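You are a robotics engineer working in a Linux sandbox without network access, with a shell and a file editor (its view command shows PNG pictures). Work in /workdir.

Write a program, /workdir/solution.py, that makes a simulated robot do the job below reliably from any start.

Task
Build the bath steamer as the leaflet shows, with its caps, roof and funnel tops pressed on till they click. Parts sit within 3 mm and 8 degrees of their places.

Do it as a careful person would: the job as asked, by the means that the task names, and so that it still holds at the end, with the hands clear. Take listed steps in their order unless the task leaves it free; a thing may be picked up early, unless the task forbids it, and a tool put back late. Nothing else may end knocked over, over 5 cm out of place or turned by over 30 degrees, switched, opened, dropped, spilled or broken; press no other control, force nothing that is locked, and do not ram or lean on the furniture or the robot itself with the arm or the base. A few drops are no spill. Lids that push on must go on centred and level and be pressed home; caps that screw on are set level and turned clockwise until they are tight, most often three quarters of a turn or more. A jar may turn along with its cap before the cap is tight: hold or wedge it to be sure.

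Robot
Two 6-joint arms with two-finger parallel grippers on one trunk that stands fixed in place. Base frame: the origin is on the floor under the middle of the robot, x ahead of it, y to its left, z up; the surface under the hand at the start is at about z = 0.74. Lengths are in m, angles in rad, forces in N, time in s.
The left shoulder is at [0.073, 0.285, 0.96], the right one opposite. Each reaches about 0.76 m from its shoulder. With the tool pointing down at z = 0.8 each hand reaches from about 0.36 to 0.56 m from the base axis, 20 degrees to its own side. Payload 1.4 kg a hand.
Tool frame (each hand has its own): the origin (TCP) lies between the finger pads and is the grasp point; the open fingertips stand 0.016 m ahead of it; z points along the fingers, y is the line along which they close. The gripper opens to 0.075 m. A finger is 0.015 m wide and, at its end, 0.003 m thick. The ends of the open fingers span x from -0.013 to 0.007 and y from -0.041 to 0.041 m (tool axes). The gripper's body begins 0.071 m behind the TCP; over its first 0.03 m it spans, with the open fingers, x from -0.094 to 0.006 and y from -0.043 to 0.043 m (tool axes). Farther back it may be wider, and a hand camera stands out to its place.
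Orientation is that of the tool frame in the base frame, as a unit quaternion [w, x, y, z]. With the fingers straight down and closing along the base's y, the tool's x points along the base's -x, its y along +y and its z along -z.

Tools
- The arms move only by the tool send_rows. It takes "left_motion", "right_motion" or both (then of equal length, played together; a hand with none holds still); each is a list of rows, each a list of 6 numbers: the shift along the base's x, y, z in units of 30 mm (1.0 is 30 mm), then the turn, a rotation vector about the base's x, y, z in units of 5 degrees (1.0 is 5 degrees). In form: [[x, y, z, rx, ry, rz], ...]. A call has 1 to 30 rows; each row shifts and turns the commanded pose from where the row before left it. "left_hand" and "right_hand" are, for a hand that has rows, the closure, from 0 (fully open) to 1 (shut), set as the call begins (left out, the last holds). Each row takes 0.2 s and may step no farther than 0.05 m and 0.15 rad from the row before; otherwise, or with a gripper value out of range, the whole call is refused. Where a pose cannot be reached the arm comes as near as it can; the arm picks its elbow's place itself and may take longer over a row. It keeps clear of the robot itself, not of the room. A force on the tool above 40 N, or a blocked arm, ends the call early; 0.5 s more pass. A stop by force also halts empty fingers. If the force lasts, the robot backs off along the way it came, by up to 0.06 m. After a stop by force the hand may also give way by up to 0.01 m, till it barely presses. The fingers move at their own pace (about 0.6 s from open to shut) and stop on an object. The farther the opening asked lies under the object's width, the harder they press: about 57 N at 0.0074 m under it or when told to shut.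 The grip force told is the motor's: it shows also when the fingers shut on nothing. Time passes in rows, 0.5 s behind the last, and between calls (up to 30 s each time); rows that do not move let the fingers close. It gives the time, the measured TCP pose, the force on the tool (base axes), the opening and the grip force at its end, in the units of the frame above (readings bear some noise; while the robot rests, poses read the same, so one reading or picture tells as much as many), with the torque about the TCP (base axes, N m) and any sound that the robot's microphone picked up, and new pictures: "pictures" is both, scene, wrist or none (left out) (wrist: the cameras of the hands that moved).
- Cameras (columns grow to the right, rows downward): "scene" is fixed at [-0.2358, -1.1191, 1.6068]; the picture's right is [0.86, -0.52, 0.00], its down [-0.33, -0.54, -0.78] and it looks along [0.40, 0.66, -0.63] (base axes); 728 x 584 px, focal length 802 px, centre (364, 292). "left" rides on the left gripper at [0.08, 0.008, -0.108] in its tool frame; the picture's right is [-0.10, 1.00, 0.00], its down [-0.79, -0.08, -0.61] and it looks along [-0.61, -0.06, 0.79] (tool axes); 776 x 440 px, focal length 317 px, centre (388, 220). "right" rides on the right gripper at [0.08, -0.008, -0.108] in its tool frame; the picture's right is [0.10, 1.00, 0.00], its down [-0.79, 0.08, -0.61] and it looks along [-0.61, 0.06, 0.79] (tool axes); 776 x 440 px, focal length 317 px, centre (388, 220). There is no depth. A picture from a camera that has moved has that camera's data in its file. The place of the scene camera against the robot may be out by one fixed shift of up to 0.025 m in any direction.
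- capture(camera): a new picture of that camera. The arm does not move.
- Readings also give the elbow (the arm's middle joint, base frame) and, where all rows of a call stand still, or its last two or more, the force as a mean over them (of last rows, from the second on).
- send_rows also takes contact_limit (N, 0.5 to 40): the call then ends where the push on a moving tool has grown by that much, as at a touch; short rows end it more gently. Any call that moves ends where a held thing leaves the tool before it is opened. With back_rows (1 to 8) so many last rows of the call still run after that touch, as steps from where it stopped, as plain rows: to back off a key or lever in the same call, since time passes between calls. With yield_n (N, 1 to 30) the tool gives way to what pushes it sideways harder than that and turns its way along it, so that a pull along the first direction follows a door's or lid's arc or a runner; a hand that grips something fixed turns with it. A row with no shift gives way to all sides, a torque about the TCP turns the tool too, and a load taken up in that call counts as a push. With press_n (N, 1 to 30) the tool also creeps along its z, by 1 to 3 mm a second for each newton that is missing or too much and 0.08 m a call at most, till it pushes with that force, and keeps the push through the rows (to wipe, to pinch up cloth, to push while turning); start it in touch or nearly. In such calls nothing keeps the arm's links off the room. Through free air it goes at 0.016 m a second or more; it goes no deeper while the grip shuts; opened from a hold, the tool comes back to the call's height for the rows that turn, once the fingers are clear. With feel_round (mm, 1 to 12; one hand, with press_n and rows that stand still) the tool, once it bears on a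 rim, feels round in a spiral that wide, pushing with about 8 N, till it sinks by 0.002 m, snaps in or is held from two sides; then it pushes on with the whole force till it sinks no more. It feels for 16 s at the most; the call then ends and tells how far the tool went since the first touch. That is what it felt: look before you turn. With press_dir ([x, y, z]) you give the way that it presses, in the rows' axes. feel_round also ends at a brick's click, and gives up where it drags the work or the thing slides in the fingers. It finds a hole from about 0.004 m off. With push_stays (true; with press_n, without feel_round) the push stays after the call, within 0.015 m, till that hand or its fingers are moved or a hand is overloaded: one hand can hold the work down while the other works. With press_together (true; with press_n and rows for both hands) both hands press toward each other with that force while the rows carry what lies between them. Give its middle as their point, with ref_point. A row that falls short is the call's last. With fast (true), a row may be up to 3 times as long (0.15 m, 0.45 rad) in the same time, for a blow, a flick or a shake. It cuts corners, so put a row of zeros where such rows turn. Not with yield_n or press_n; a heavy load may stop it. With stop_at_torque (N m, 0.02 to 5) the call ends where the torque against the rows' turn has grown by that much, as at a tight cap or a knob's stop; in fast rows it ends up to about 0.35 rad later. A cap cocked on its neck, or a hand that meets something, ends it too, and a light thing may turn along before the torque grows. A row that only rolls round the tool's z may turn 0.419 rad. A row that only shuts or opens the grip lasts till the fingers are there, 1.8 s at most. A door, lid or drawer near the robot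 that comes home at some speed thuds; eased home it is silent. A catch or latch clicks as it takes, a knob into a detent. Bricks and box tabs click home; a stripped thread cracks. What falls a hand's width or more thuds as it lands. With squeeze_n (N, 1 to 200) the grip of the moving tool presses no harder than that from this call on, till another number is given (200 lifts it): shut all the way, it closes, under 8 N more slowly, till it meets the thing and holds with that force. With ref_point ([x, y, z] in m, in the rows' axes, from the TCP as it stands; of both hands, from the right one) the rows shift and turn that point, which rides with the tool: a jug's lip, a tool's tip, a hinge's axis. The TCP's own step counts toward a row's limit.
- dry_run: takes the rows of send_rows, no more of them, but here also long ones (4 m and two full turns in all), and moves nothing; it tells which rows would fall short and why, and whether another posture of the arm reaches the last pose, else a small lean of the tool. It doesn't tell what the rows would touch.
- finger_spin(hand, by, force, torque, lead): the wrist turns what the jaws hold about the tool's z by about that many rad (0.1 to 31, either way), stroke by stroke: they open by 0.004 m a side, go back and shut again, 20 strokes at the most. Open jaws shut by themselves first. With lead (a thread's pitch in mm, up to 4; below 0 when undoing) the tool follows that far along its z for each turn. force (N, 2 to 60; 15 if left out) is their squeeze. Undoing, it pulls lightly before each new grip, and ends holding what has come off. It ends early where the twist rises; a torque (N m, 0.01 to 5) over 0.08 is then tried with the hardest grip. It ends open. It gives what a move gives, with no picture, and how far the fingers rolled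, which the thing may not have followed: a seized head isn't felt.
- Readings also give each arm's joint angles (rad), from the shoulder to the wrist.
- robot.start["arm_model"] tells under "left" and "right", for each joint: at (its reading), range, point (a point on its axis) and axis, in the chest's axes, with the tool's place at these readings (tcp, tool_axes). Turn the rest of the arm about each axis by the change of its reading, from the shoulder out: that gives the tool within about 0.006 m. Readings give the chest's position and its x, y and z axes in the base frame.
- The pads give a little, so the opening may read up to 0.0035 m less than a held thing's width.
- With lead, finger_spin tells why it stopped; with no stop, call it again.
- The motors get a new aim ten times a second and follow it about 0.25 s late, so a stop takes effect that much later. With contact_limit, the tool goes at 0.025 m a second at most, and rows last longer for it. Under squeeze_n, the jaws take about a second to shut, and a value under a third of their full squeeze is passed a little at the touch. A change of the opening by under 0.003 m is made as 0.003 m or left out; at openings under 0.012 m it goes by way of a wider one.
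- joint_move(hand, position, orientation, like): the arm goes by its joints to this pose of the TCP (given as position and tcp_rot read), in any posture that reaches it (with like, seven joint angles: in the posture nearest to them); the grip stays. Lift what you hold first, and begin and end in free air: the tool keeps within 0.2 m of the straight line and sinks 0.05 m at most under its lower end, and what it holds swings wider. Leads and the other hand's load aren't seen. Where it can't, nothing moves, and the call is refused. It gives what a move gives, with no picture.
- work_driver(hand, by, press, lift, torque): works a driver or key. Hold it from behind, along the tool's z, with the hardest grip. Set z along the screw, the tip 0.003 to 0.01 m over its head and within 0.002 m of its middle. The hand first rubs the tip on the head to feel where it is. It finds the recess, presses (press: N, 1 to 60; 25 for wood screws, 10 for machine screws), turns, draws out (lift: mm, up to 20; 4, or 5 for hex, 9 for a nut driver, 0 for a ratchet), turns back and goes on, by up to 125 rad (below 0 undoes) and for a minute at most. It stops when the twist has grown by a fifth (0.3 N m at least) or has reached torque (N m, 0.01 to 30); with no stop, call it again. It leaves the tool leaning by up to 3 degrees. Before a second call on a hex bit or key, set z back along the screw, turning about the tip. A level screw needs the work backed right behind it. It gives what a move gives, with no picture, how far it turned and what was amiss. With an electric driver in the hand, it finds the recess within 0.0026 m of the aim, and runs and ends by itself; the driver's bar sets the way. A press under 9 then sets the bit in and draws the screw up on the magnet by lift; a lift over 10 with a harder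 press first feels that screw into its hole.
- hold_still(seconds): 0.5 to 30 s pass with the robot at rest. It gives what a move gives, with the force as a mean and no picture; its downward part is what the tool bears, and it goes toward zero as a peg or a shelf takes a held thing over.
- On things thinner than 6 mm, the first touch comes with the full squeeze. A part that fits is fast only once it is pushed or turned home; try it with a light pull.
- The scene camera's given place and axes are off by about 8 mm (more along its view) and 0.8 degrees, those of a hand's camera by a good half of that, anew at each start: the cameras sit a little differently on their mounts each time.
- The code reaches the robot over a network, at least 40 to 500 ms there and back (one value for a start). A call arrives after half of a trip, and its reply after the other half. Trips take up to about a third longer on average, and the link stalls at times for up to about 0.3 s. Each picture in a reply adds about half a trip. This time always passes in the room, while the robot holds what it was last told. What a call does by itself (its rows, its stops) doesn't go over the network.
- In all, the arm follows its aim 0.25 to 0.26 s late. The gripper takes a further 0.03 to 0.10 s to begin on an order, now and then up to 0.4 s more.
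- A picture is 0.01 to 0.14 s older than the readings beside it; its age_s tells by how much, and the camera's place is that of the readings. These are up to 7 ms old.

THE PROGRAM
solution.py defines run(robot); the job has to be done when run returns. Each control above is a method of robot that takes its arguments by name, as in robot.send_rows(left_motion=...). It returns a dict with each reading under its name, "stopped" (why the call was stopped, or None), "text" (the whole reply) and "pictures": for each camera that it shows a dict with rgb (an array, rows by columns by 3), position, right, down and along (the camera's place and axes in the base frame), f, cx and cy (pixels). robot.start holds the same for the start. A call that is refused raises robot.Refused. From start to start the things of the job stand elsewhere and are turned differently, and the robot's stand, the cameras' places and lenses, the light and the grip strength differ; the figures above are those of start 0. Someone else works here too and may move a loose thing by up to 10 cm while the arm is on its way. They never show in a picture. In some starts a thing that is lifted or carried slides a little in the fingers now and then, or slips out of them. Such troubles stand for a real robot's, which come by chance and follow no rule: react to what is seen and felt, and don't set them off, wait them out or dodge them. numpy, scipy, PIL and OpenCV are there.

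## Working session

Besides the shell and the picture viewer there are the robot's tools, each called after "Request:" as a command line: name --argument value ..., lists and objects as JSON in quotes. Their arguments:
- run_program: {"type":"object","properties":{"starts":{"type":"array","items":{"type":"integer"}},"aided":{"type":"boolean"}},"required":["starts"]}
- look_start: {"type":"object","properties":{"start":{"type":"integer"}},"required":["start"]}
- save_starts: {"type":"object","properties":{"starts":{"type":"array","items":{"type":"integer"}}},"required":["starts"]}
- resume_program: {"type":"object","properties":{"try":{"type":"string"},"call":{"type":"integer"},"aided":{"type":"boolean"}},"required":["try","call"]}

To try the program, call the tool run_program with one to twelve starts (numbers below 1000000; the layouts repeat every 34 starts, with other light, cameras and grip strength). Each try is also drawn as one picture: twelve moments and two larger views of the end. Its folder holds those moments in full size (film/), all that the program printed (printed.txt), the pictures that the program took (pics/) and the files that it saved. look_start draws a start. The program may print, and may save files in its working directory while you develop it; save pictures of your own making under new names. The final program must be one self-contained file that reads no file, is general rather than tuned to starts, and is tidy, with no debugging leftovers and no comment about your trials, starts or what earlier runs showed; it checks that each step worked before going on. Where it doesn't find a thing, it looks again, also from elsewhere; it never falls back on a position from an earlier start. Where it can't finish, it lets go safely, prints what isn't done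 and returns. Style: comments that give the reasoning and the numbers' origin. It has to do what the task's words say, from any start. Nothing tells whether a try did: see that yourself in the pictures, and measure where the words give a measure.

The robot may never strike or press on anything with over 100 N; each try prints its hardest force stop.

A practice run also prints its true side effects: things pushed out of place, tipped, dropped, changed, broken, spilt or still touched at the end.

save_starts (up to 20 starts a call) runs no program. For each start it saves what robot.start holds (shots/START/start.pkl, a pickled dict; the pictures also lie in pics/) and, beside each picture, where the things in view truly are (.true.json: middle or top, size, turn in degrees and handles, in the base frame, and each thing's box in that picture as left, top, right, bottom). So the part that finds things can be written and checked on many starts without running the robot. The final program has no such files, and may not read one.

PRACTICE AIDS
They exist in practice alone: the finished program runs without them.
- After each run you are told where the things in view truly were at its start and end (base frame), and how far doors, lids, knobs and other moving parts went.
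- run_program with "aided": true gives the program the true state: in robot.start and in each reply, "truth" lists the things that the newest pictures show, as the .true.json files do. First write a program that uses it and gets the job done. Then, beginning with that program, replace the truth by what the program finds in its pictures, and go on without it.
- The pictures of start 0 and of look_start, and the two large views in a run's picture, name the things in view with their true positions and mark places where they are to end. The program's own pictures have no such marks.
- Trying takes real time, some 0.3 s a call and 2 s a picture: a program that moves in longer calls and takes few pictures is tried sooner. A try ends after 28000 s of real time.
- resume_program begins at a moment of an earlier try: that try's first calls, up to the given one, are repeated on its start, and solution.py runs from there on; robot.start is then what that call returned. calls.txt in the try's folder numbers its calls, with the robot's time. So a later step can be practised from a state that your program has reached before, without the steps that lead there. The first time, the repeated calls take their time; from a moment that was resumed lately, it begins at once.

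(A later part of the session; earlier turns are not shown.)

```bash
cd /workdir && ls -la && cat src/a_geom.py && cat src/c_view.py
```

```text
total 135096
drwxr-xr-x  8 agent agent     4096 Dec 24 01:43 .
drwxr-xr-x 22 root  root      4096 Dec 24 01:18 ..
-rw-r--r--  1 agent agent      609 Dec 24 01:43 armerr.py
-rw-r--r--  1 agent agent     1774 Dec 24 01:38 ba.py
-rw-r--r--  1 agent agent 32916593 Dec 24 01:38 ba0.pkl
-rw-r--r--  1 agent agent 32920265 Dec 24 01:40 ba1.pkl
-rw-r--r--  1 agent agent 67780324 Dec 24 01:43 ba2.pkl
-rw-r--r--  1 agent agent     4026 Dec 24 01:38 ba2.py
-rw-r--r--  1 agent agent     1263 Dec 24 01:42 ba3.py
-rw-r--r--  1 agent agent     2676 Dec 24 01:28 base.py
-rw-r--r--  1 agent agent     8707 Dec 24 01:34 camerr.pkl
-rw-r--r--  1 agent agent     1762 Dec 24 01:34 camerr.py
-rw-r--r--  1 agent agent  4572549 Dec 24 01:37 col.pkl
-rw-r--r--  1 agent agent     2418 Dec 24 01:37 colstat.py
-rw-r--r--  1 agent agent    11890 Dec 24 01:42 fba.pkl
-rw-r--r--  1 agent agent     3866 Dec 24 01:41 fba.py
-rw-r--r--  1 agent agent     1243 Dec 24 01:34 fing.py
-rw-r--r--  1 agent agent     1184 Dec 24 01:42 fv.pkl
-rw-r--r--  1 agent agent      380 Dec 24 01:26 geo.py
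-rw-r--r--  1 agent agent      698 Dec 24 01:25 mont.py
drwxr-xr-x  2 agent agent     4096 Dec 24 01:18 pics
-rw-r--r--  1 agent agent     4573 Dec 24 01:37 pmodels.py
-rw-r--r--  1 agent agent     1376 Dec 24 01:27 reach.py
-rw-r--r--  1 agent agent     1623 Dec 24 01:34 rect.py
drwxr-xr-x  9 agent agent     4096 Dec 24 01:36 runs
drwxr-xr-x 36 agent agent     4096 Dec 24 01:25 shots
-rw-r--r--  1 agent agent     4756 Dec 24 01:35 solution.py
drwxr-xr-x  2 agent agent     4096 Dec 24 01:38 src
drwxr-xr-x  3 agent agent     4096 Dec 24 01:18 start0
-rw-r--r--  1 agent agent      847 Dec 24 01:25 tab.py
-rw-r--r--  1 agent agent      992 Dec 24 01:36 top.py
drwxr-xr-x  2 agent agent     4096 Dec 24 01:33 v
import collections
import itertools

import cv2
import numpy as np
from scipy.spatial import ConvexHull
from scipy.spatial.transform import Rotation

MM = 1e-3
DEG = np.pi / 180
TABLE_Z = 0.74
UP = np.array([0.0, 0.0, 1.0])
inv = np.linalg.inv
norm = np.linalg.norm


# ---------------------------------------------------------------- poses (4 x 4)

def pose(position=(0, 0, 0), rotation=None):
    out = np.eye(4)
    out[:3, 3] = position
    if rotation is not None:
        out[:3, :3] = rotation
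    return out


def rot(vector):
    return cv2.Rodrigues(np.array(vector, float))[0]


def rotvec(rotation):
    return Rotation.from_matrix(rotation[:3, :3]).as_rotvec()


def upright(x, y, yaw=0.0, z=TABLE_Z):
    return pose((x, y, z), rot(UP * yaw))


def yaw_of(frame):
    return np.arctan2(frame[1, 0], frame[0, 0])


def apply(frame, points):
    return np.asarray(points) @ frame[:3, :3].T + frame[:3, 3]


def nudged(frame, step):
    """The frame shifted by step[:3] and turned about its own origin by step[3:]."""
    return pose(frame[:3, 3] + step[:3], rot(step[3:]) @ frame[:3, :3])


def gap(frame, origin):
    """The step that nudges origin onto frame."""
    return np.r_[frame[:3, 3] - origin[:3, 3], rotvec(frame[:3, :3] @ origin[:3, :3].T)]


def shifted(frame, vector):
    return pose(frame[:3, 3] + vector, frame[:3, :3])


def wrap(angle, period=2 * np.pi):
    return (angle + period / 2) % period - period / 2


# ---------------------------------------------------------------- shapes

TABLE, RED, BLUE, YELLOW, GREEN, WHITE, BLACK, ORANGE, TAN, GREY = range(10)


class Solid:
    """A convex piece of one colour, from its corners in mm. A thin 'hollow'
    solid stands for the dark mouth of a hole; a 'vague' one hides what lies
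    behind it but is too rough a likeness to measure by."""

    def __init__(self, corners, colour, hollow=False, vague=False):
        self.corners = np.asarray(corners, float) * MM
        self.colour, self.hollow, self.vague = colour, hollow, vague
        hull = ConvexHull(self.corners)
        faces = hull.equations
        self.planes = faces[np.unique(faces.round(4), axis=0, return_index=True)[1]]
        edges = [(*np.delete(hull.simplices[i], k), i, j)
                 for i, near in enumerate(hull.neighbors) for k, j in enumerate(near)
                 if j > i and faces[i, :3] @ faces[j, :3] < 0.99999]
        edges = np.array(edges)
        self.edges, self.sides = edges[:, :2], faces[edges[:, 2:]]
        self.sharp = (self.sides[:, 0, :3] * self.sides[:, 1, :3]).sum(1) < np.cos(60 * DEG)
        self.centre = (self.corners.min(0) + self.corners.max(0)) / 2
        self.radius = norm(self.corners - self.centre, axis=1).max()


def lathe(profile, x=0.0, y=0.0, sides=28):
    """Corners of an upright round body from its (radius, height) profile."""
    turn = np.arange(sides) * 2 * np.pi / sides
    grow = 1 + (np.pi / sides) ** 2 / 3      # gives the polygon the circle's mean radius
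    return np.array([(x + grow * r * np.cos(a), y + grow * r * np.sin(a), z)
                     for r, z in profile for a in turn])


def box(xs, ys, zs):
    return np.array(list(itertools.product(xs, ys, zs)), float)


def rounded(corners, radius):
    """Corners of a body grown by a radius, which rounds its edges."""
    ball = box(*[(-1, 0, 1)] * 3)
    ball = ball[ball.any(1)]
    ball *= 1.03 * radius / norm(ball, axis=1)[:, None]
    return (np.asarray(corners, float)[:, None] + ball).reshape(-1, 3)


def cast(bodies, eye, rays):
    """First hit of each ray on (solids, pose) bodies: depth in ray lengths,
    running number of the solid (-1 for none), its colour and its normal."""
    depth = np.full(len(rays), np.inf)
    which = np.full(len(rays), -1)
    colour = np.full(len(rays), TABLE)
    normal = np.tile(UP, (len(rays), 1))
    lengths = (rays ** 2).sum(1)
    number = itertools.count()
    for solids, frame in bodies:
        start, ways = apply(inv(frame), eye), rays @ frame[:3, :3]
        for solid, index in zip(solids, number):
            to_centre = solid.centre - start
            near = np.flatnonzero(to_centre @ to_centre - (ways @ to_centre) ** 2 / lengths
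                                  < solid.radius ** 2)
            if not len(near):
                continue
            slope = ways[near] @ solid.planes[:, :3].T + 1e-12
            reach = -(solid.planes[:, :3] @ start + solid.planes[:, 3]) / slope
            entry = np.where(slope < 0, reach, -np.inf)
            first = entry.max(1)
            hit = (first < np.where(slope > 0, reach, np.inf).min(1)) & (0 < first) & (first < depth[near])
            near = near[hit]
            depth[near], which[near], colour[near] = first[hit], index, solid.colour
            normal[near] = 0 if solid.hollow else solid.planes[entry[hit].argmax(1), :3] @ frame[:3, :3].T
    return depth, which, colour, normal


# ---------------------------------------------------------------- pictures

# Colours as log(R/G), log(B/G) and log brightness, each less the table's, which
# takes out exposure and cast. Per colour, measured on the parts: the mean, the
# direction (degrees) in which light and shade spread its tint, and the spread
# along that direction, across it and in brightness.
PAINTS = np.array([
    (0.00, 0.00, -0.05, -70, 0.035, 0.014, 0.25),      # TABLE
    (0.64, -0.08, -0.52, -5, 0.130, 0.060, 0.30),      # RED
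    (-0.17, 0.33, -0.40, -52, 0.090, 0.035, 0.28),     # BLUE
    (0.16, -0.60, -0.15, -83, 0.130, 0.035, 0.25),     # YELLOW
    (-0.29, -0.31, -0.32, 42, 0.080, 0.040, 0.25),     # GREEN
    (0.07, 0.02, 0.12, -70, 0.045, 0.018, 0.20),       # WHITE
    (0.08, -0.03, -0.85, -70, 0.045, 0.025, 0.17),     # BLACK
    (0.42, -0.36, -0.22, -62, 0.100, 0.035, 0.25),     # ORANGE
    (0.17, -0.14, 0.03, -55, 0.040, 0.018, 0.20),      # TAN
    (0.09, -0.02, -0.60, -70, 0.045, 0.020, 0.20)])    # GREY
GAMMA = 2.2


def tints(rgb):
    red, green, blue = np.moveaxis(np.log(rgb + 10), -1, 0)
    return np.stack([red - green, blue - green, (red + green + blue) / 3], -1)


class View:
    """One picture with the pose of its camera (x right, y down, z along)."""

    def __init__(self, picture, frame):
        self.frame, self.f = frame, picture["f"]
        self.centre = np.array([picture["cx"], picture["cy"]]) - 0.5
        # A lens blurs in linear light, so only there does an edge stay in its place.
        self.light = cv2.GaussianBlur((picture["rgb"].astype(np.float32) / 255) ** GAMMA, (0, 0), 0.8)
        self.rgb = 255 * self.light ** (1 / GAMMA)
        self.size = np.array(self.rgb.shape[1::-1])
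        self.table = self.table_tint()
        self.painted = None

    def rays(self, pixels):
        flat = (np.reshape(pixels, (-1, 2)) - self.centre) / self.f
        return np.c_[flat, np.ones(len(flat))] @ self.frame[:3, :3].T

    def local(self, points):
        return (points - self.frame[:3, 3]) @ self.frame[:3, :3]

    def project(self, points):
        local = self.local(points)
        return local[..., :2] / np.maximum(local[..., 2:], 5 * MM) * self.f + self.centre

    def ground(self, pixels, z=TABLE_Z):
        rays, eye = self.rays(pixels), self.frame[:3, 3]
        return eye + rays * ((z - eye[2]) / np.minimum(rays[:, 2], -1e-3))[:, None]

    def shows(self, pixels, margin=0):
        return ((pixels >= margin) & (pixels <= self.size - 1 - margin)).all(-1)

    def table_tint(self):
        """The commonest tint on the table's plane, greener ones counting for more."""
        pixels = box(range(0, self.size[0], 4), range(0, self.size[1], 4), [0])[:, :2].astype(int)
        spots = self.ground(pixels)
        tint = tints(self.rgb[pixels[:, 1], pixels[:, 0]])
        pink = tint[:, 0] + 0.35 * tint[:, 1]
        weight = np.exp(-pink / 0.035) * (pink > -0.17) * np.exp(2 * tint[:, 2])
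        weight *= 0.01 + ((abs(spots[:, 0] - 0.5) < 0.3) & (abs(spots[:, 1] + 0.15) < 0.6))
        counts, reds, blues = np.histogram2d(*tint[:, :2].T, 80, [(-0.4, 0.4), (-0.5, 0.3)], weights=weight)
        i, j = np.unravel_index(cv2.GaussianBlur(counts, (0, 0), 1.5).argmax(), counts.shape)
        return np.median(tint[np.hypot(tint[:, 0] - reds[i] - 0.005, tint[:, 1] - blues[j] - 0.005) < 0.04], 0)

    def odds(self, rgb):
        """For each RGB value the probability of each colour."""
        tint = (tints(rgb) - self.table)[..., None, :] - PAINTS[:, :3].astype(np.float32)
        cos, sin = np.cos(PAINTS[:, 3] * DEG), np.sin(PAINTS[:, 3] * DEG)
        far = (((tint[..., 0] * cos + tint[..., 1] * sin) / PAINTS[:, 4]) ** 2
               + ((tint[..., 1] * cos - tint[..., 0] * sin) / PAINTS[:, 5]) ** 2
               + (tint[..., 2] / PAINTS[:, 6]) ** 2)
        like = (1 + far / 6) ** -4 / PAINTS[:, 4:].prod(1) ** 0.5
        like /= like.sum(-1, keepdims=True)
        like[..., BLACK] = like[..., GREY] = like[..., BLACK] + like[..., GREY]    # too alike to tell
        return like.astype(np.float32)

    @property
    def colours(self):
        if self.painted is None:
            self.painted = self.odds(self.rgb)
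        return self.painted

    def outline(self, bodies, others, spacing=3.0):
        """Points on the edges of the bodies that this camera should see."""
        eye = self.frame[:3, 3]
        found, number = [], itertools.count()
        for solids, frame in bodies:
            start = apply(inv(frame), eye)
            for solid, index in zip(solids, number):
                facing = solid.sides[..., :3] @ start + solid.sides[..., 3] > 0
                edges = solid.edges[(facing[:, 0] != facing[:, 1]) | (facing.all(1) & solid.sharp)]
                ends = apply(frame, solid.corners)[edges]
                if solid.vague or not len(edges) or self.local(ends)[..., 2].min() < 0.01:
                    continue
                seen = self.project(ends)
                way = seen[:, 1] - seen[:, 0]
                length = norm(way, axis=1) + 1e-9
                run = np.cumsum(length)
                marks = np.arange(spacing / 2, run[-1], max(spacing, run[-1] / 400))
                on = np.searchsorted(run, marks)
                share = ((run[on] - marks) / length[on])[:, None]
                across = way[on, ::-1] * (1, -1) / length[on, None]
                inside = self.project(apply(frame, solid.corners.mean(0)))
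                across *= np.sign(((seen[on, 0] - inside) * across).sum(1) + 1e-9)[:, None]
                found.append(np.c_[ends[on, 0] * share + ends[on, 1] * (1 - share), across,
                                   np.full(len(on), index),
                                   edges[on], share,  #DEV
                                   ])
        found = np.concatenate(found) if found else np.zeros((0, 9))
        found = found[self.shows(self.project(found[:, :3]), 4)]
        points, across, index = found[:, :3], found[:, 3:5], found[:, 5]
        probes = self.project(points) + across * np.array([-2.0, -0.7, 0.7, 2.5])[:, None, None]
        depth, which, colour, normal = (a.reshape(4, len(points), *a.shape[1:]) for a in
                                        cast(list(bodies) + list(others), eye, self.rays(probes)))
        bare = (which[1] == index) & ((depth[2] > self.local(points)[:, 2] - 2 * MM) | (which[2] == index))
        # Where one colour meets itself, only shading shows the edge: tops are
        # brighter than walls, and walls brighter than holes.
        light = normal[..., 2] + normal.any(-1)
        same = colour[1] == colour[2]
        dark = np.isin(colour[1:3], (BLACK, GREY)).all(0)
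        keep = (bare & ~dark & (colour[0] == colour[1]) & (colour[2] == colour[3])
                & (~same | (abs(light[1] - light[2]) > 0.6)))
        self.found = found[keep]  #DEV
        return points[keep], across[keep], colour[1, keep], colour[2, keep], np.sign(light[2] - light[1])[keep]

    def trace(self, outline, reach):
        """Where the picture shows each outline point's edge, and how surely (0 to 1)."""
        points, across, inner, outer, brighter = outline
        steps = np.arange(-reach - 3, reach + 3.1, 0.5)
        start = self.project(points)
        line = (start[:, None] + steps[:, None] * across[:, None]).astype(np.float32)
        aside = (across[:, None, ::-1] * (1, -1)).astype(np.float32)
        light = sum(cv2.remap(self.light, line + k * aside, None, cv2.INTER_CUBIC,
                              borderMode=cv2.BORDER_REPLICATE) for k in (-1, 0, 1)).clip(0.003) / 3
        rgb = 255 * light ** (1 / GAMMA)
        rows = np.arange(len(points))
        odds = self.odds(rgb)
        own, other = odds[rows, :, inner], odds[rows, :, outer]
        same = (inner == outer)[:, None]
        change = (light[:, 2:] - light[:, :-2])[:, 4:-4]
        grey = change.mean(2)
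        # Brightness counts little beside tint, as shadows change it too.
        contrast = np.where(same, (0.5 * grey * brighter[:, None]).clip(0),
                            np.hypot(norm(change - grey[..., None], axis=2), 0.5 * grey))
        before, peak, after = contrast[:, :-2], contrast[:, 1:-1], contrast[:, 2:]
        within = (own[:, :-12] + own[:, 2:-10]) / 2
        beyond = (other[:, 12:] + other[:, 10:-2]) / 2
        fits = within * np.where(same, 0.6 * beyond, 0.75 * beyond + 0.25 * (1 - own[:, 12:]))
        levels = peak * (rgb.mean(2) / light.mean(2))[:, 6:-6] / GAMMA
        sure = np.sqrt(fits.clip(0)) * levels ** 2 / (levels ** 2 + 4) * ((peak >= before) & (peak > after))
        best = (sure * levels ** 0.25 * np.exp(-0.5 * (steps[6:-6] / reach) ** 2)).argmax(1)
        before, peak, after = before[rows, best], peak[rows, best], after[rows, best]
        offset = steps[6 + best] + 0.25 * ((after - before) / (2 * peak - before - after + 1e-9)).clip(-1, 1)
        return start + across * offset[:, None], sure[rows, best] * (sure[rows, best] > 0.15)

    def slide(self, outline, span):
        """The shift in pixels that best lays an outline on the picture's colours."""
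        points, across, inner, outer, _ = (a[outline[2] != outline[3]][::1 + len(a) // 300] for a in outline)
        steps = np.arange(-span, span + 1, 2)
        shifts = box(steps, steps, [0])[:, :2]
        score = -0.05 * (norm(shifts, axis=1) / span) ** 2
        odds = []
        for side, colour in ((-2.5, inner), (3, outer), (3, inner)):
            at = (self.project(points) + side * across + shifts[:, None]).round().astype(int).clip(0, self.size - 1)
            odds.append(self.colours[at[..., 1], at[..., 0], colour])
        score += (odds[0] * (odds[1] + 0.5 * (1 - odds[2]))).sum(1) / max(len(points), 1)
        return shifts[score.argmax()]

    def fit(self, bodies, frame, others, prior, span=0, reaches=(6, 3, 2), first=None):
        """Move the bodies, given in a frame, until their edges lie on the picture's.

        prior is the information matrix of that frame as given; span is how many
        pixels off it may be. Gives the new frame, the share of the outline that
        was found, and the information that the picture itself holds.
        """
        now = frame if first is None else first
        for reach in ([None] if span else []) + list(reaches):
            outline = self.outline([(solids, now @ place) for solids, place in bodies], others)
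            points, across = outline[:2]
            if len(points) < 8:
                return Fit(frame, 0.0, np.zeros((6, 6)), 0)
            if reach is None:
                seen, sure = self.project(points) + self.slide(outline, span), np.full(len(points), 2 / len(points))
            else:
                seen, sure = self.trace(outline, reach)
            own = apply(inv(now), points)
            for slack in (np.inf,) * 3 if reach is None else np.geomspace(reach, max(0.5, reach / 6), 5):
                points = apply(now, own)
                miss = ((seen - self.project(points)) * across).sum(1)
                local = self.local(points)
                pull = np.c_[across, -(across * local[:, :2]).sum(1) / local[:, 2]] * self.f / local[:, 2:]
                pull = pull @ self.frame[:3, :3].T
                slopes = np.c_[pull, np.cross(points - now[:3, 3], pull)]
                # Each point counts as good to 1 px only, since neighbours err alike.
                weight = sure / (1 + (miss / slack) ** 2)
                info = slopes.T * weight @ slopes
                now = nudged(now, np.linalg.solve(info + prior, slopes.T * weight @ miss - prior @ gap(now, frame)))
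        plain = outline[2] != outline[3]
        hits = ((sure > 0.2) & (abs(miss) < 1.3))[plain]
        self.last = (self.project(points), seen, sure, miss, across, outline)  #DEV
        return Fit(now, hits.sum() / max(len(hits), 1), info, hits.sum())


Fit = collections.namedtuple("Fit", "frame share info count")


def belief(shift, turn, axes=np.eye(3)):
    """Information matrix from spreads in mm and degrees along the given axes."""
    spread = np.r_[np.ones(3) * shift * MM, np.ones(3) * turn * DEG]
    axes = np.kron(np.eye(2), axes)
    return axes / spread ** 2 @ axes.T
```

```bash
cd /workdir && cat pmodels.py && cat base.py && cat fba.py && cat armerr.py && cat solution.py
```

```text
# parametric models for offline dimension fitting
exec(open('src/a_geom.py').read())
P0=dict(dz=32,dt=3.5,xs=-121,hw=50,x1=79,x2=113,y2=43,x3=141,y3=27,x4=164,y4=6,
 ox=-164,oy0=25,oy1=49,oz0=15,oz1=27,px=-150,py=37,pr=8.5,pz=48,ps=3.6,pb=32,
 pin0=-56,pin1=-6,pinr=4,pinz=132,sx=89,sy=24,mx=131,sr=14,si=11,sz=42,
 rr=12.5,rh=16,ri=5,cr=11.5,ch=12,cc=2,tr=12.5,tR=14.5,th=18,tt=3,fr=20,fh=10,fH=14,
 wr=18,wh=26,wb=14,wH=34,sl=80,sw=26,sh=30,shx=25,shx2=-25,shr=5,dl0=-86.5,dl1=86.5,dw=29,dh=10,dhx=25,dhx2=-25,dhr=5,da=-66,dar=5,daz=27,df=66,dfr=7,dfz=27,
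 br=10,bh=22,bn=6,bH=30,hr=8,hz=36,kr=10,kr0=8,kz=41,kH=47,mr=10,mh=20,mc=24,mp=3.5,mH=97,fz0=78,fz1=94,fx=-30,lr=11,lt=5,
 wR=26,wy=19,wt=1,wd=21,wdy=21,hub=4.5,huby=26,axr=3,axy=45,slot=0)
def models(P,only=None):
    globals().update(P); M={}
    def disc(r,z,c,x=0,y=0): return Solid(lathe([(r,z-.3),(r,z+.05)],x,y),c,hollow=True)
    def want(n): return only is None or n in only
    if want('hull'):
        o=np.array([(xs+1.2,hw-1.2),(x1,hw-1.2),(x2,y2-1.2),(x3,y3-1.4),(x4-1.2,y4-1)]); o=np.r_[o,o*[1,-1]]
        H=[Solid(rounded([(x,y,z) for x,y in o for z in(dz-dt+1.2,dz-1.2)],1.2),TAN),
           Solid([(x,y,dz-dt) for x,y in o]+[(x*.93-4,y*.85,0) for x,y in o],BLUE,vague=True)]
        for s in(-1,1):
            H.append(Solid(rounded(box((ox+2,xs+3),(s*(oy0+2),s*(oy1-2)),(oz0+2,oz1-2)),2),BLUE))
            H.append(Solid(lathe([(pr,oz1),(pr,pb)],px,s*py),BLUE))
            for k in(-1,1):
                H.append(Solid([(px+k*r*np.cos(a),s*py+r*np.sin(a),z) for r,z in((pr,pb),(pr,pz-1),(pr-1,pz)) for a in np.linspace(-1,1,11)*np.arccos(ps/r)],BLUE))
        for x in(pin0,pin1): H.append(Solid(lathe([(pinr,dz),(pinr,pinz-2),(pinr-1.5,pinz)],x),WHITE))
        for x,y in((sx,sy),(sx,-sy),(mx,0)): H+=[Solid(lathe([(sr,dz),(sr,sz)],x,y),TAN),disc(si,sz,TAN,x,y)]
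        M['hull']=H
    for n,c in(('red',RED),('blue',BLUE),('white',WHITE)):
        if want(n): M[n]=[Solid(lathe([(rr,0),(rr,rh-.5),(rr-.5,rh)]),c),disc(ri,rh,c)]
    if want('cap'): M['cap']=[Solid(lathe([(cr,0),(cr,ch-cc),(cr-cc,ch)]),YELLOW)]
    if want('top'): M['top']=[Solid(lathe([(tr,0),(tr,th-tt)]),BLACK),Solid(lathe([(tR,th-tt),(tR,th)]),BLACK)]
    if want('roof'): M['roof']=[Solid(lathe([(fr,0),(fr,fh),(fr*.6,fh+(fH-fh)*.7),(fr*.15,fH)]),RED)]
    if want('house'): M['house']=[Solid(lathe([(wr,0),(wr,wh)]),YELLOW),Solid(lathe([(wb,wh),(wb,wH-1.5),(wb-1.5,wH)]),YELLOW)]
    if want('saloon'): M['saloon']=[Solid(box((-sl,sl),(-sw,sw),(0,sh)),WHITE),disc(shr,sh,WHITE,shx),disc(shr,sh,WHITE,shx2)]
    if want('deck'): M['deck']=[Solid(box((dl0,dl1),(-dw,dw),(0,dh)),GREEN),disc(dhr,dh,GREEN,dhx),disc(dhr,dh,GREEN,dhx2)]+[Solid(lathe([(r,dh),(r,z-1.5),(r-1.5,z)],x),GREEN) for x,r,z in((da,dar,daz),(df,dfr,dfz))]
    for n,c,k in(('sailor',GREEN,YELLOW),('captain',BLACK,WHITE)):
        if want(n): M[n]=[Solid(lathe([(br-1,0),(br,1),(br,bh),(bn,bH)]),c),Solid(lathe([(hr*np.cos(a),hz+hr*np.sin(a)) for a in np.linspace(-1,.7,6)]),TAN),Solid(lathe([(kr0,kz),(kr,kH-2),(kr,kH-1),(kr*.6,kH)]),k)]
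    if want('mast'): M['mast']=[Solid(lathe([(mr-1,0),(mr,1),(mr,mh),(mp,mc)]),WHITE),Solid(lathe([(mp,mc),(mp,mH-1.5),(mp-1.5,mH)]),WHITE),Solid([(x,y,z) for x,z in((-mp,fz0),(-mp,fz1),(fx,(fz0+fz1)/2)) for y in(-.5,.5)],RED)]
    if want('buoy'): M['buoy']=[Solid(lathe([(lr+lt*np.cos(a),lt+lt*np.sin(a)) for a in np.linspace(-1.57,1.57,7)]),ORANGE)]
    if want('wheel'):
        ax=lambda pr:lathe(pr)[:,[0,2,1]]
        M['wheel']=[Solid(box((3,wR),(-wy,wy),(-wt,wt))@rot([0,k*np.pi/4,0]),RED) for k in range(8)]
        for s in(-1,1): M['wheel']+=[Solid(ax([(wd,s*wy),(wd,s*wdy)]),RED),Solid(ax([(hub,s*wdy),(hub,s*huby)]),YELLOW),Solid(ax([(axr,s*huby),(axr,s*axy)]),YELLOW)]
    return M
NAMES={'steamer hull':'hull','paddle wheel':'wheel','saloon':'saloon','upper deck':'deck','wheelhouse':'house','lifebuoy':'buoy','red funnel ring':'red','blue funnel ring':'blue','white funnel ring':'white','toy captain':'captain','toy sailor':'sailor','mast':'mast','bearing cap':'cap','wheelhouse roof':'roof','funnel top':'top'}
def truepose(t):
    n=NAMES[t['name']]; T=upright(*t['centre'][:2],t['yaw']*DEG)
    if n=='wheel': T[2,3]+=.026
    if n=='mast': T=T@pose((.010,0,0))
    return n,T
def fingers(w,side):
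    o=[]
    for s in(-1,1):
        o.append(([Solid([(x,s*y,z) for x,y,z in[(3,0,15),(-6,0,16),(3,2,15),(-6,2,16),(13,0,-68),(12,22,-68),(-62,0,-68),(-62,22,-68)]],GREY)],pose((0,s*w/2,0))))
    o.append(([Solid(box((-94,8),(-45,45),(-110,-70)),GREY,vague=True)],pose()))
    return o
import numpy as np, pickle, time
from scipy.spatial.transform import Rotation as Rot
np.set_printoptions(precision=4,suppress=True,linewidth=200)
DOWN=np.diag([-1.,1,-1])
def q2m(q): return Rot.from_quat([q[1],q[2],q[3],q[0]]).as_matrix()
def rz(a): return Rot.from_euler('z',a,degrees=True).as_matrix()
def ry(a): return Rot.from_euler('y',a,degrees=True).as_matrix()
def rx(a): return Rot.from_euler('x',a,degrees=True).as_matrix()
def ori(yaw,tilt): return rz(yaw)@ry(-tilt)@DOWN
LO=np.array([-2.58,-1.536,.035,-1.536,.035,-2.059]);HI=np.array([3.02,2.059,3.054,1.536,3.107,2.059])
def ik(side,p,R):
    s=1 if side=='right' else -1
    W=np.array(p)-.1663*R[:,2]-.044*R[:,0]-[.06,-.3*s,.96]
    a=np.arctan2(W[1],W[0]); Ra=rz(-np.degrees(a))@R; z=Ra[:,2]
    ph=np.arctan2(z[0],z[2])%(2*np.pi); q5=np.arccos(s*z[1])
    r=np.hypot(W[0],W[1])-.02-.074*np.sin(ph); h=W[2]-.074*np.cos(ph)
    L1,L2=.264,np.hypot(.06,.245); D=np.hypot(r,h)
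    if D>L1+L2: return None
    e=np.arccos((D*D-L1*L1-L2*L2)/2/L1/L2)
    q2=np.arctan2(r,h)-np.arctan2(L2*np.sin(e),L1+L2*np.cos(e)); q3=e+np.arctan2(.06,.245)
    x0=np.array([np.cos(ph),0,-np.sin(ph)])
    roll=np.arctan2(np.cross(x0,Ra[:,0])@z,x0@Ra[:,0])
    return np.array([s*a,q2,q3,ph-q2-q3,q5,s*roll])
def ok(side,p,R,m=.05):
    q=ik(side,p,R)
    return q is not None and (q>LO+m).all() and (q<HI-m).all() and q[2]>.6
LOG=[]
def keep(r,**k):
    d={a:b for a,b in r.items() if a not in('text',)}; d.update(k); LOG.append(d)
def save(): pickle.dump(LOG,open('log.pkl','wb'))
class Arm:
    def __init__(s,robot,side):
        s.r=robot;s.side=side;s.last=robot.start
        s.cp,s.cR=s.pose()
    def pose(s): return np.array(s.last[s.side+'_position']),q2m(s.last[s.side+'_tcp_rot'])
    def go(s,p,R,pics=None,step=.03,still=0,**k):
        p=np.array(p,float)
        d=p-s.cp; w=Rot.from_matrix(R@s.cR.T).as_rotvec()
        n=max(1,int(np.ceil(max(np.linalg.norm(d)/step,np.linalg.norm(w)/.12))))
        rows=[list(d/n/.03)+list(np.degrees(w)/n/5)]*n+[[0]*6]*still
        while len(rows)>30:
            s.r.send_rows(**{s.side+'_motion':rows[:25]}); rows=rows[25:]
        k[s.side+'_motion']=rows
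        if pics:k['pictures']=pics
        t=time.time()
        s.last=s.r.send_rows(**k)
        s.cp,s.cR=p,R
        mp,mR=s.pose()
        keep(s.last,side=s.side,cp=p,cR=R)
        q=ik(s.side,p,R); qm=np.delete(s.last[s.side+'_joint angles'],2)
        print('t',s.last['clock'],'%.1f'%(time.time()-t),p,'e',np.round((mp-p)*1e3,1),'dq',None if q is None else np.round((qm-q)*1e3).astype(int),s.last[s.side+'_force'],s.last['stopped'] or '')
        if s.last['stopped']: s.cp,s.cR=mp,mR
        return s.last
from ba import *
from geo import load
import glob
MOUNT={c:pose((.0798,s*.0078,-.1077),Rotation.from_matrix([[-s*.0972,-.7871,-.6091],[.9953,-s*.077,-s*.0594],[0,-.612,.7909]]).as_matrix()) for c,s in(('left',1),('right',-1))}
# x, outward, z
Vx=dict(t1=(3,0,15.5),t2=(-7,0,15),t3=(3,1.6,15.5),t4=(-7,1.6,15),n1=(5,0,11),n3=(5,3,11),k1=(8,.6,-14),k2=(-27,.6,-14),k3=(8,6.7,-14),k4=(-27,5,-14),
 b1=(12,1.7,-66),b2=(-61,1.7,-66),b3=(9,23,-64),b4=(-61,18,-66),b5=(9,22,-56),
 a3=(8,21,-51),a5=(7,23,-69),a1=(12,1.7,-70))
import os
if os.path.exists('fv.pkl'): Vx=pickle.load(open('fv.pkl','rb'))
keys=list(Vx); X=np.array([Vx[k] for k in keys],float)
tip='t1 t2 t3 t4 n1 n3 k1 k2 k3 k4'.split(); B='k1 k2 k3 k4 b1 b2 b3 b4 b5'.split(); A='k1 k2 k3 k4 a1 b2 b4 a3 a5'.split()
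IDX=[[keys.index(k) for k in l] for l in(tip,A,tip,B)]
def fbodies(X,w,c):
    s=1 if c=='left' else -1
    return [([Solid(X[i]*[1,s*k,1],GREY)],pose((0,s*k*w/2,0))) for i,k in zip(IDX,(1,1,-1,-1))]
def rest(w,c):
    s=1 if c=='left' else -1
    return [([Solid(box((-94,8),(-45,45),(-110,-76)),GREY)],pose()),([Solid(box((-20,15),(-s*42,s*24),(-90,-66)),GREY)],pose((0,s*w/2,0))),([Solid(box((-40,10),(0,-s*22),(-90,-68.5)),GREY)],pose((0,-s*w/2,0)))]
if __name__=='__main__':
    D=[];G={}
    for s in range(34):
        d=pickle.load(open(f'shots/{s}/start.pkl','rb'))
        for c in MOUNT: D.append(((s,c),d['pictures'][c],.075))
    for s in(0,26,29):
        for c in MOUNT:
            for f,w in zip(sorted(glob.glob(f'runs/007_start{s}/pics/*{c}.png'))[1:5],(.053,.0341,.019,0)): D.append(((s,c),load(f),w))
    VS=[]
    for g,p,w in D:
        v=View(p,camof(p)); v.frame=MOUNT[g[1]]; VS.append(v)
        if g not in G:
            f=v.fit(fbodies(X,w,g[1]),pose(),[],belief(4,.3),30,(14,10,6,4)); G[g]=inv(f.frame)@v.frame; v.painted=None
        del v.rgb
    gs=list(G); X0=X.copy()
    for reach in (8,6,5,4,3,3,2,2):
        N=X.size+6*len(gs); Js=[];rs=[];ws=[]
        for (g,p,w),v in zip(D,VS):
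            v.frame=G[g]; ol=v.outline(fbodies(X,w,g[1]),rest(w,g[1])); seen,sure=v.trace(ol,reach); pts,ac=ol[:2]
            miss=((seen-v.project(pts))*ac).sum(1); lo=v.local(pts); v.last=(v.project(pts),seen,sure,miss)
            pull=(np.c_[ac,-(ac*lo[:,:2]).sum(1)/lo[:,2]]*v.f/lo[:,2:])@v.frame[:3,:3].T
            J=np.zeros((len(pts),N)); o=X.size+6*gs.index(g); J[:,o:o+6]=-np.c_[pull,np.cross(pts-v.frame[:3,3],pull)]
            for m,f in enumerate(v.found):
                si=int(f[5]); sg=np.array([1,(1 if g[1]=='left' else -1)*(1 if si<2 else -1),1])*MM
                for k,sh in((int(f[6]),f[8]),(int(f[7]),1-f[8])): J[m,3*IDX[si][k]:3*IDX[si][k]+3]+=pull[m]*sg*sh
            Js.append(J);rs.append(miss);ws.append(sure*(1 if w>.07 else 3)*np.where(pts[:,2]>.012,4,1))
        J=np.concatenate(Js);r=np.concatenate(rs);su=np.concatenate(ws)
        px=np.full(X.shape,1/3.**2); px[:2,1]=1e4; px[[3,4,6,9,10,13,17]]=1e2; px[[0,2],0]=4
        pr=np.r_[px.ravel(),np.tile([1/.0027**2]*3+[1/.005**2]*3,len(gs))]; x0=np.r_[(X-X0).ravel(),np.concatenate([gap(G[g],MOUNT[g[1]]) for g in gs])]
        x=np.zeros(N)
        for sl in np.geomspace(reach,.5,5):
            w=su/(1+((r-J@x)/sl)**2); x=np.linalg.solve(J.T*w@J+np.diag(pr),J.T@(w*r)-pr*x0)
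        print(np.median(abs(r[su>.2])),np.median(abs(r-J@x)[su>.2]))
        X+=x[:X.size].reshape(-1,3)
        for i,g in enumerate(gs): G[g]=nudged(G[g],x[X.size+6*i:][:6])
    print({k:tuple(x.round(1).tolist()) for k,x in zip(keys,X)})
    for c in MOUNT:
        e=np.array([gap(G[g],MOUNT[c]) for g in gs if g[1]==c])*np.r_[[1e3]*3,[57.3]*3]; print(c,e.mean(0),e.std(0).round(2).tolist(),e[0])
    pickle.dump(dict(zip(keys,X)),open('fv.pkl','wb'))
    pickle.dump((X,G),open('fba.pkl','wb'))
    cv2.imwrite('v/a.png',mont([draw(VS[i],D[i][1],4)[680:1100,1050:2050] for i in(0,3,69,75)],2,.8))
from ba import *
import fba
from base import ik
np.set_printoptions(precision=1,suppress=True,linewidth=200)
V,Ws,P=pickle.load(open('ba2.pkl','rb'))
for s,c in((0,'left'),(0,'right'),(26,'right'),(29,'right')):
    print(s,c)
    for d in V:
        if (d['s'],d['c'])!=(s,c) or d['n']<250: continue
        Tr=camof(d['p'])@inv(fba.MOUNT[c]); Tt=d['C']@d['ct']
        q=ik(c,Tr[:3,3],Tr[:3,:3]); qt=ik(c,Tt[:3,3],Tt[:3,:3])
        k=np.r_[[1e3]*3,[57.3]*3]
        print(np.degrees(q).round().astype(int),'dq',None if qt is None else np.degrees(qt-q),'world',gap(Tt,Tr)*k,'tool',gap(inv(Tr)@Tt,pose())*k)
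import numpy as np, pickle, time
from scipy.spatial.transform import Rotation as Rot
np.set_printoptions(precision=4,suppress=True,linewidth=200)
DOWN=np.diag([-1.,1,-1])
def q2m(q): return Rot.from_quat([q[1],q[2],q[3],q[0]]).as_matrix()
def rz(a): return Rot.from_euler('z',a,degrees=True).as_matrix()
def ry(a): return Rot.from_euler('y',a,degrees=True).as_matrix()
def rx(a): return Rot.from_euler('x',a,degrees=True).as_matrix()
def ori(yaw,tilt): return rz(yaw)@ry(-tilt)@DOWN
LO=np.array([-2.58,-1.536,.035,-1.536,.035,-2.059]);HI=np.array([3.02,2.059,3.054,1.536,3.107,2.059])
def ik(side,p,R):
    s=1 if side=='right' else -1
    W=np.array(p)-.1663*R[:,2]-.044*R[:,0]-[.06,-.3*s,.96]
    a=np.arctan2(W[1],W[0]); Ra=rz(-np.degrees(a))@R; z=Ra[:,2]
    ph=np.arctan2(z[0],z[2])%(2*np.pi); q5=np.arccos(s*z[1])
    r=np.hypot(W[0],W[1])-.02-.074*np.sin(ph); h=W[2]-.074*np.cos(ph)
    L1,L2=.264,np.hypot(.06,.245); D=np.hypot(r,h)
    if D>L1+L2: return None
    e=np.arccos((D*D-L1*L1-L2*L2)/2/L1/L2)
    q2=np.arctan2(r,h)-np.arctan2(L2*np.sin(e),L1+L2*np.cos(e)); q3=e+np.arctan2(.06,.245)
    x0=np.array([np.cos(ph),0,-np.sin(ph)])
    roll=np.arctan2(np.cross(x0,Ra[:,0])@z,x0@Ra[:,0])
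    return np.array([s*a,q2,q3,ph-q2-q3,q5,s*roll])
def ok(side,p,R,m=.05):
    q=ik(side,p,R)
    return q is not None and (q>LO+m).all() and (q<HI-m).all() and q[2]>.6
LOG=[]
def keep(r,**k):
    d={a:b for a,b in r.items() if a not in('text',)}; d.update(k); LOG.append(d)
def save(): pickle.dump(LOG,open('log.pkl','wb'))
class Arm:
    def __init__(s,robot,side):
        s.r=robot;s.side=side;s.last=robot.start
        s.cp,s.cR=s.pose()
    def pose(s): return np.array(s.last[s.side+'_position']),q2m(s.last[s.side+'_tcp_rot'])
    def go(s,p,R,pics=None,step=.03,still=0,**k):
        p=np.array(p,float)
        d=p-s.cp; w=Rot.from_matrix(R@s.cR.T).as_rotvec()
        n=max(1,int(np.ceil(max(np.linalg.norm(d)/step,np.linalg.norm(w)/.12))))
        rows=[list(d/n/.03)+list(np.degrees(w)/n/5)]*n+[[0]*6]*still
        while len(rows)>30:
            s.r.send_rows(**{s.side+'_motion':rows[:25]}); rows=rows[25:]
        k[s.side+'_motion']=rows
        if pics:k['pictures']=pics
        t=time.time()
        s.last=s.r.send_rows(**k)
        s.cp,s.cR=p,R
        mp,mR=s.pose()
        keep(s.last,side=s.side,cp=p,cR=R)
        q=ik(s.side,p,R); qm=np.delete(s.last[s.side+'_joint angles'],2)
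        print('t',s.last['clock'],'%.1f'%(time.time()-t),p,'e',np.round((mp-p)*1e3,1),'dq',None if q is None else np.round((qm-q)*1e3).astype(int),s.last[s.side+'_force'],s.last['stopped'] or '')
        if s.last['stopped']: s.cp,s.cR=mp,mR
        return s.last
def both(robot,a,b,ta,tb,pics=None,**k):
    # polar interpolation about each shoulder
    def path(arm,t,n):
        c=np.array([.06,.3 if arm.side=='left' else -.3,0]); p0=arm.cp-c; p1=np.array(t[:3])-c; R=ori(*t[3:])
        a0,a1=np.arctan2(p0[1],p0[0]),np.arctan2(p1[1],p1[0]); r0,r1=np.hypot(*p0[:2]),np.hypot(*p1[:2])
        A=rz(-np.degrees(a0))@arm.cR;B=rz(-np.degrees(a1))@R;w=Rot.from_matrix(B@A.T).as_rotvec()
        if not ok(arm.side,t[:3],R): print('bad',arm.side,t,ik(arm.side,t[:3],R))
        o=[]
        for s in np.linspace(0,1,n+1):
            an=a0+(a1-a0)*s;r=r0+(r1-r0)*s
            o.append((c+[r*np.cos(an),r*np.sin(an),p0[2]+(p1[2]-p0[2])*s],rz(np.degrees(an))@Rot.from_rotvec(w*s).as_matrix()@A))
        return np.array([np.r_[(q[0]-p[0])/.03,np.degrees(Rot.from_matrix(q[1]@p[1].T).as_rotvec())/5] for p,q in zip(o,o[1:])])
    r=np.r_[path(a,ta,10),path(b,tb,10)]
    n=int(max(np.linalg.norm(r[:,:3],axis=1).max()/1.4,np.linalg.norm(r[:,3:],axis=1).max()/1.6)*10)+1
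    rep=robot.send_rows(right_motion=path(a,ta,n).tolist()+[[0]*6]*2,left_motion=path(b,tb,n).tolist()+[[0]*6]*2,**({'pictures':pics} if pics else {}),**k)
    for arm,t in((a,ta),(b,tb)): arm.cp,arm.cR,arm.last=np.array(t[:3]),ori(*t[3:]),rep
    keep(rep); print(rep['clock'],np.round((a.pose()[0]-a.cp)*1e3),np.round((b.pose()[0]-b.cp)*1e3),rep['right_grip_width'],rep['stopped'])
    assert not rep['stopped']
def run(robot):
    keep(robot.start)
    a=Arm(robot,'right'); b=Arm(robot,'left')
    m=lambda t:(t[0],-t[1],t[2],-t[3],t[4])
    t=(.33,-.3,.97,0,0)
    for g in (.3,.55,.75,1,0): both(robot,a,b,t,m(t),'wrist',left_hand=g,right_hand=g)
    both(robot,a,b,(.45,-.12,.97,35,10),(.42,.36,.95,35,10),'wrist')
    both(robot,a,b,(.5,-.22,.96,-25,15),(.53,.25,.97,-20,15),'wrist')
    both(robot,a,b,(.5,-.45,.97,5,15),(.43,.07,.96,-60,10),'wrist')
    both(robot,a,b,(.33,-.55,.97,-15,0),(.33,.0,.97,0,0),'wrist')
    t=(.3,-.45,.98,-30,0)
    both(robot,a,b,t,m(t))
    both(robot,a,b,(.0,-.53,.98,-105,0),(.1,.53,.98,80,0),'scene')
    save()
    print(' '*1500)
```

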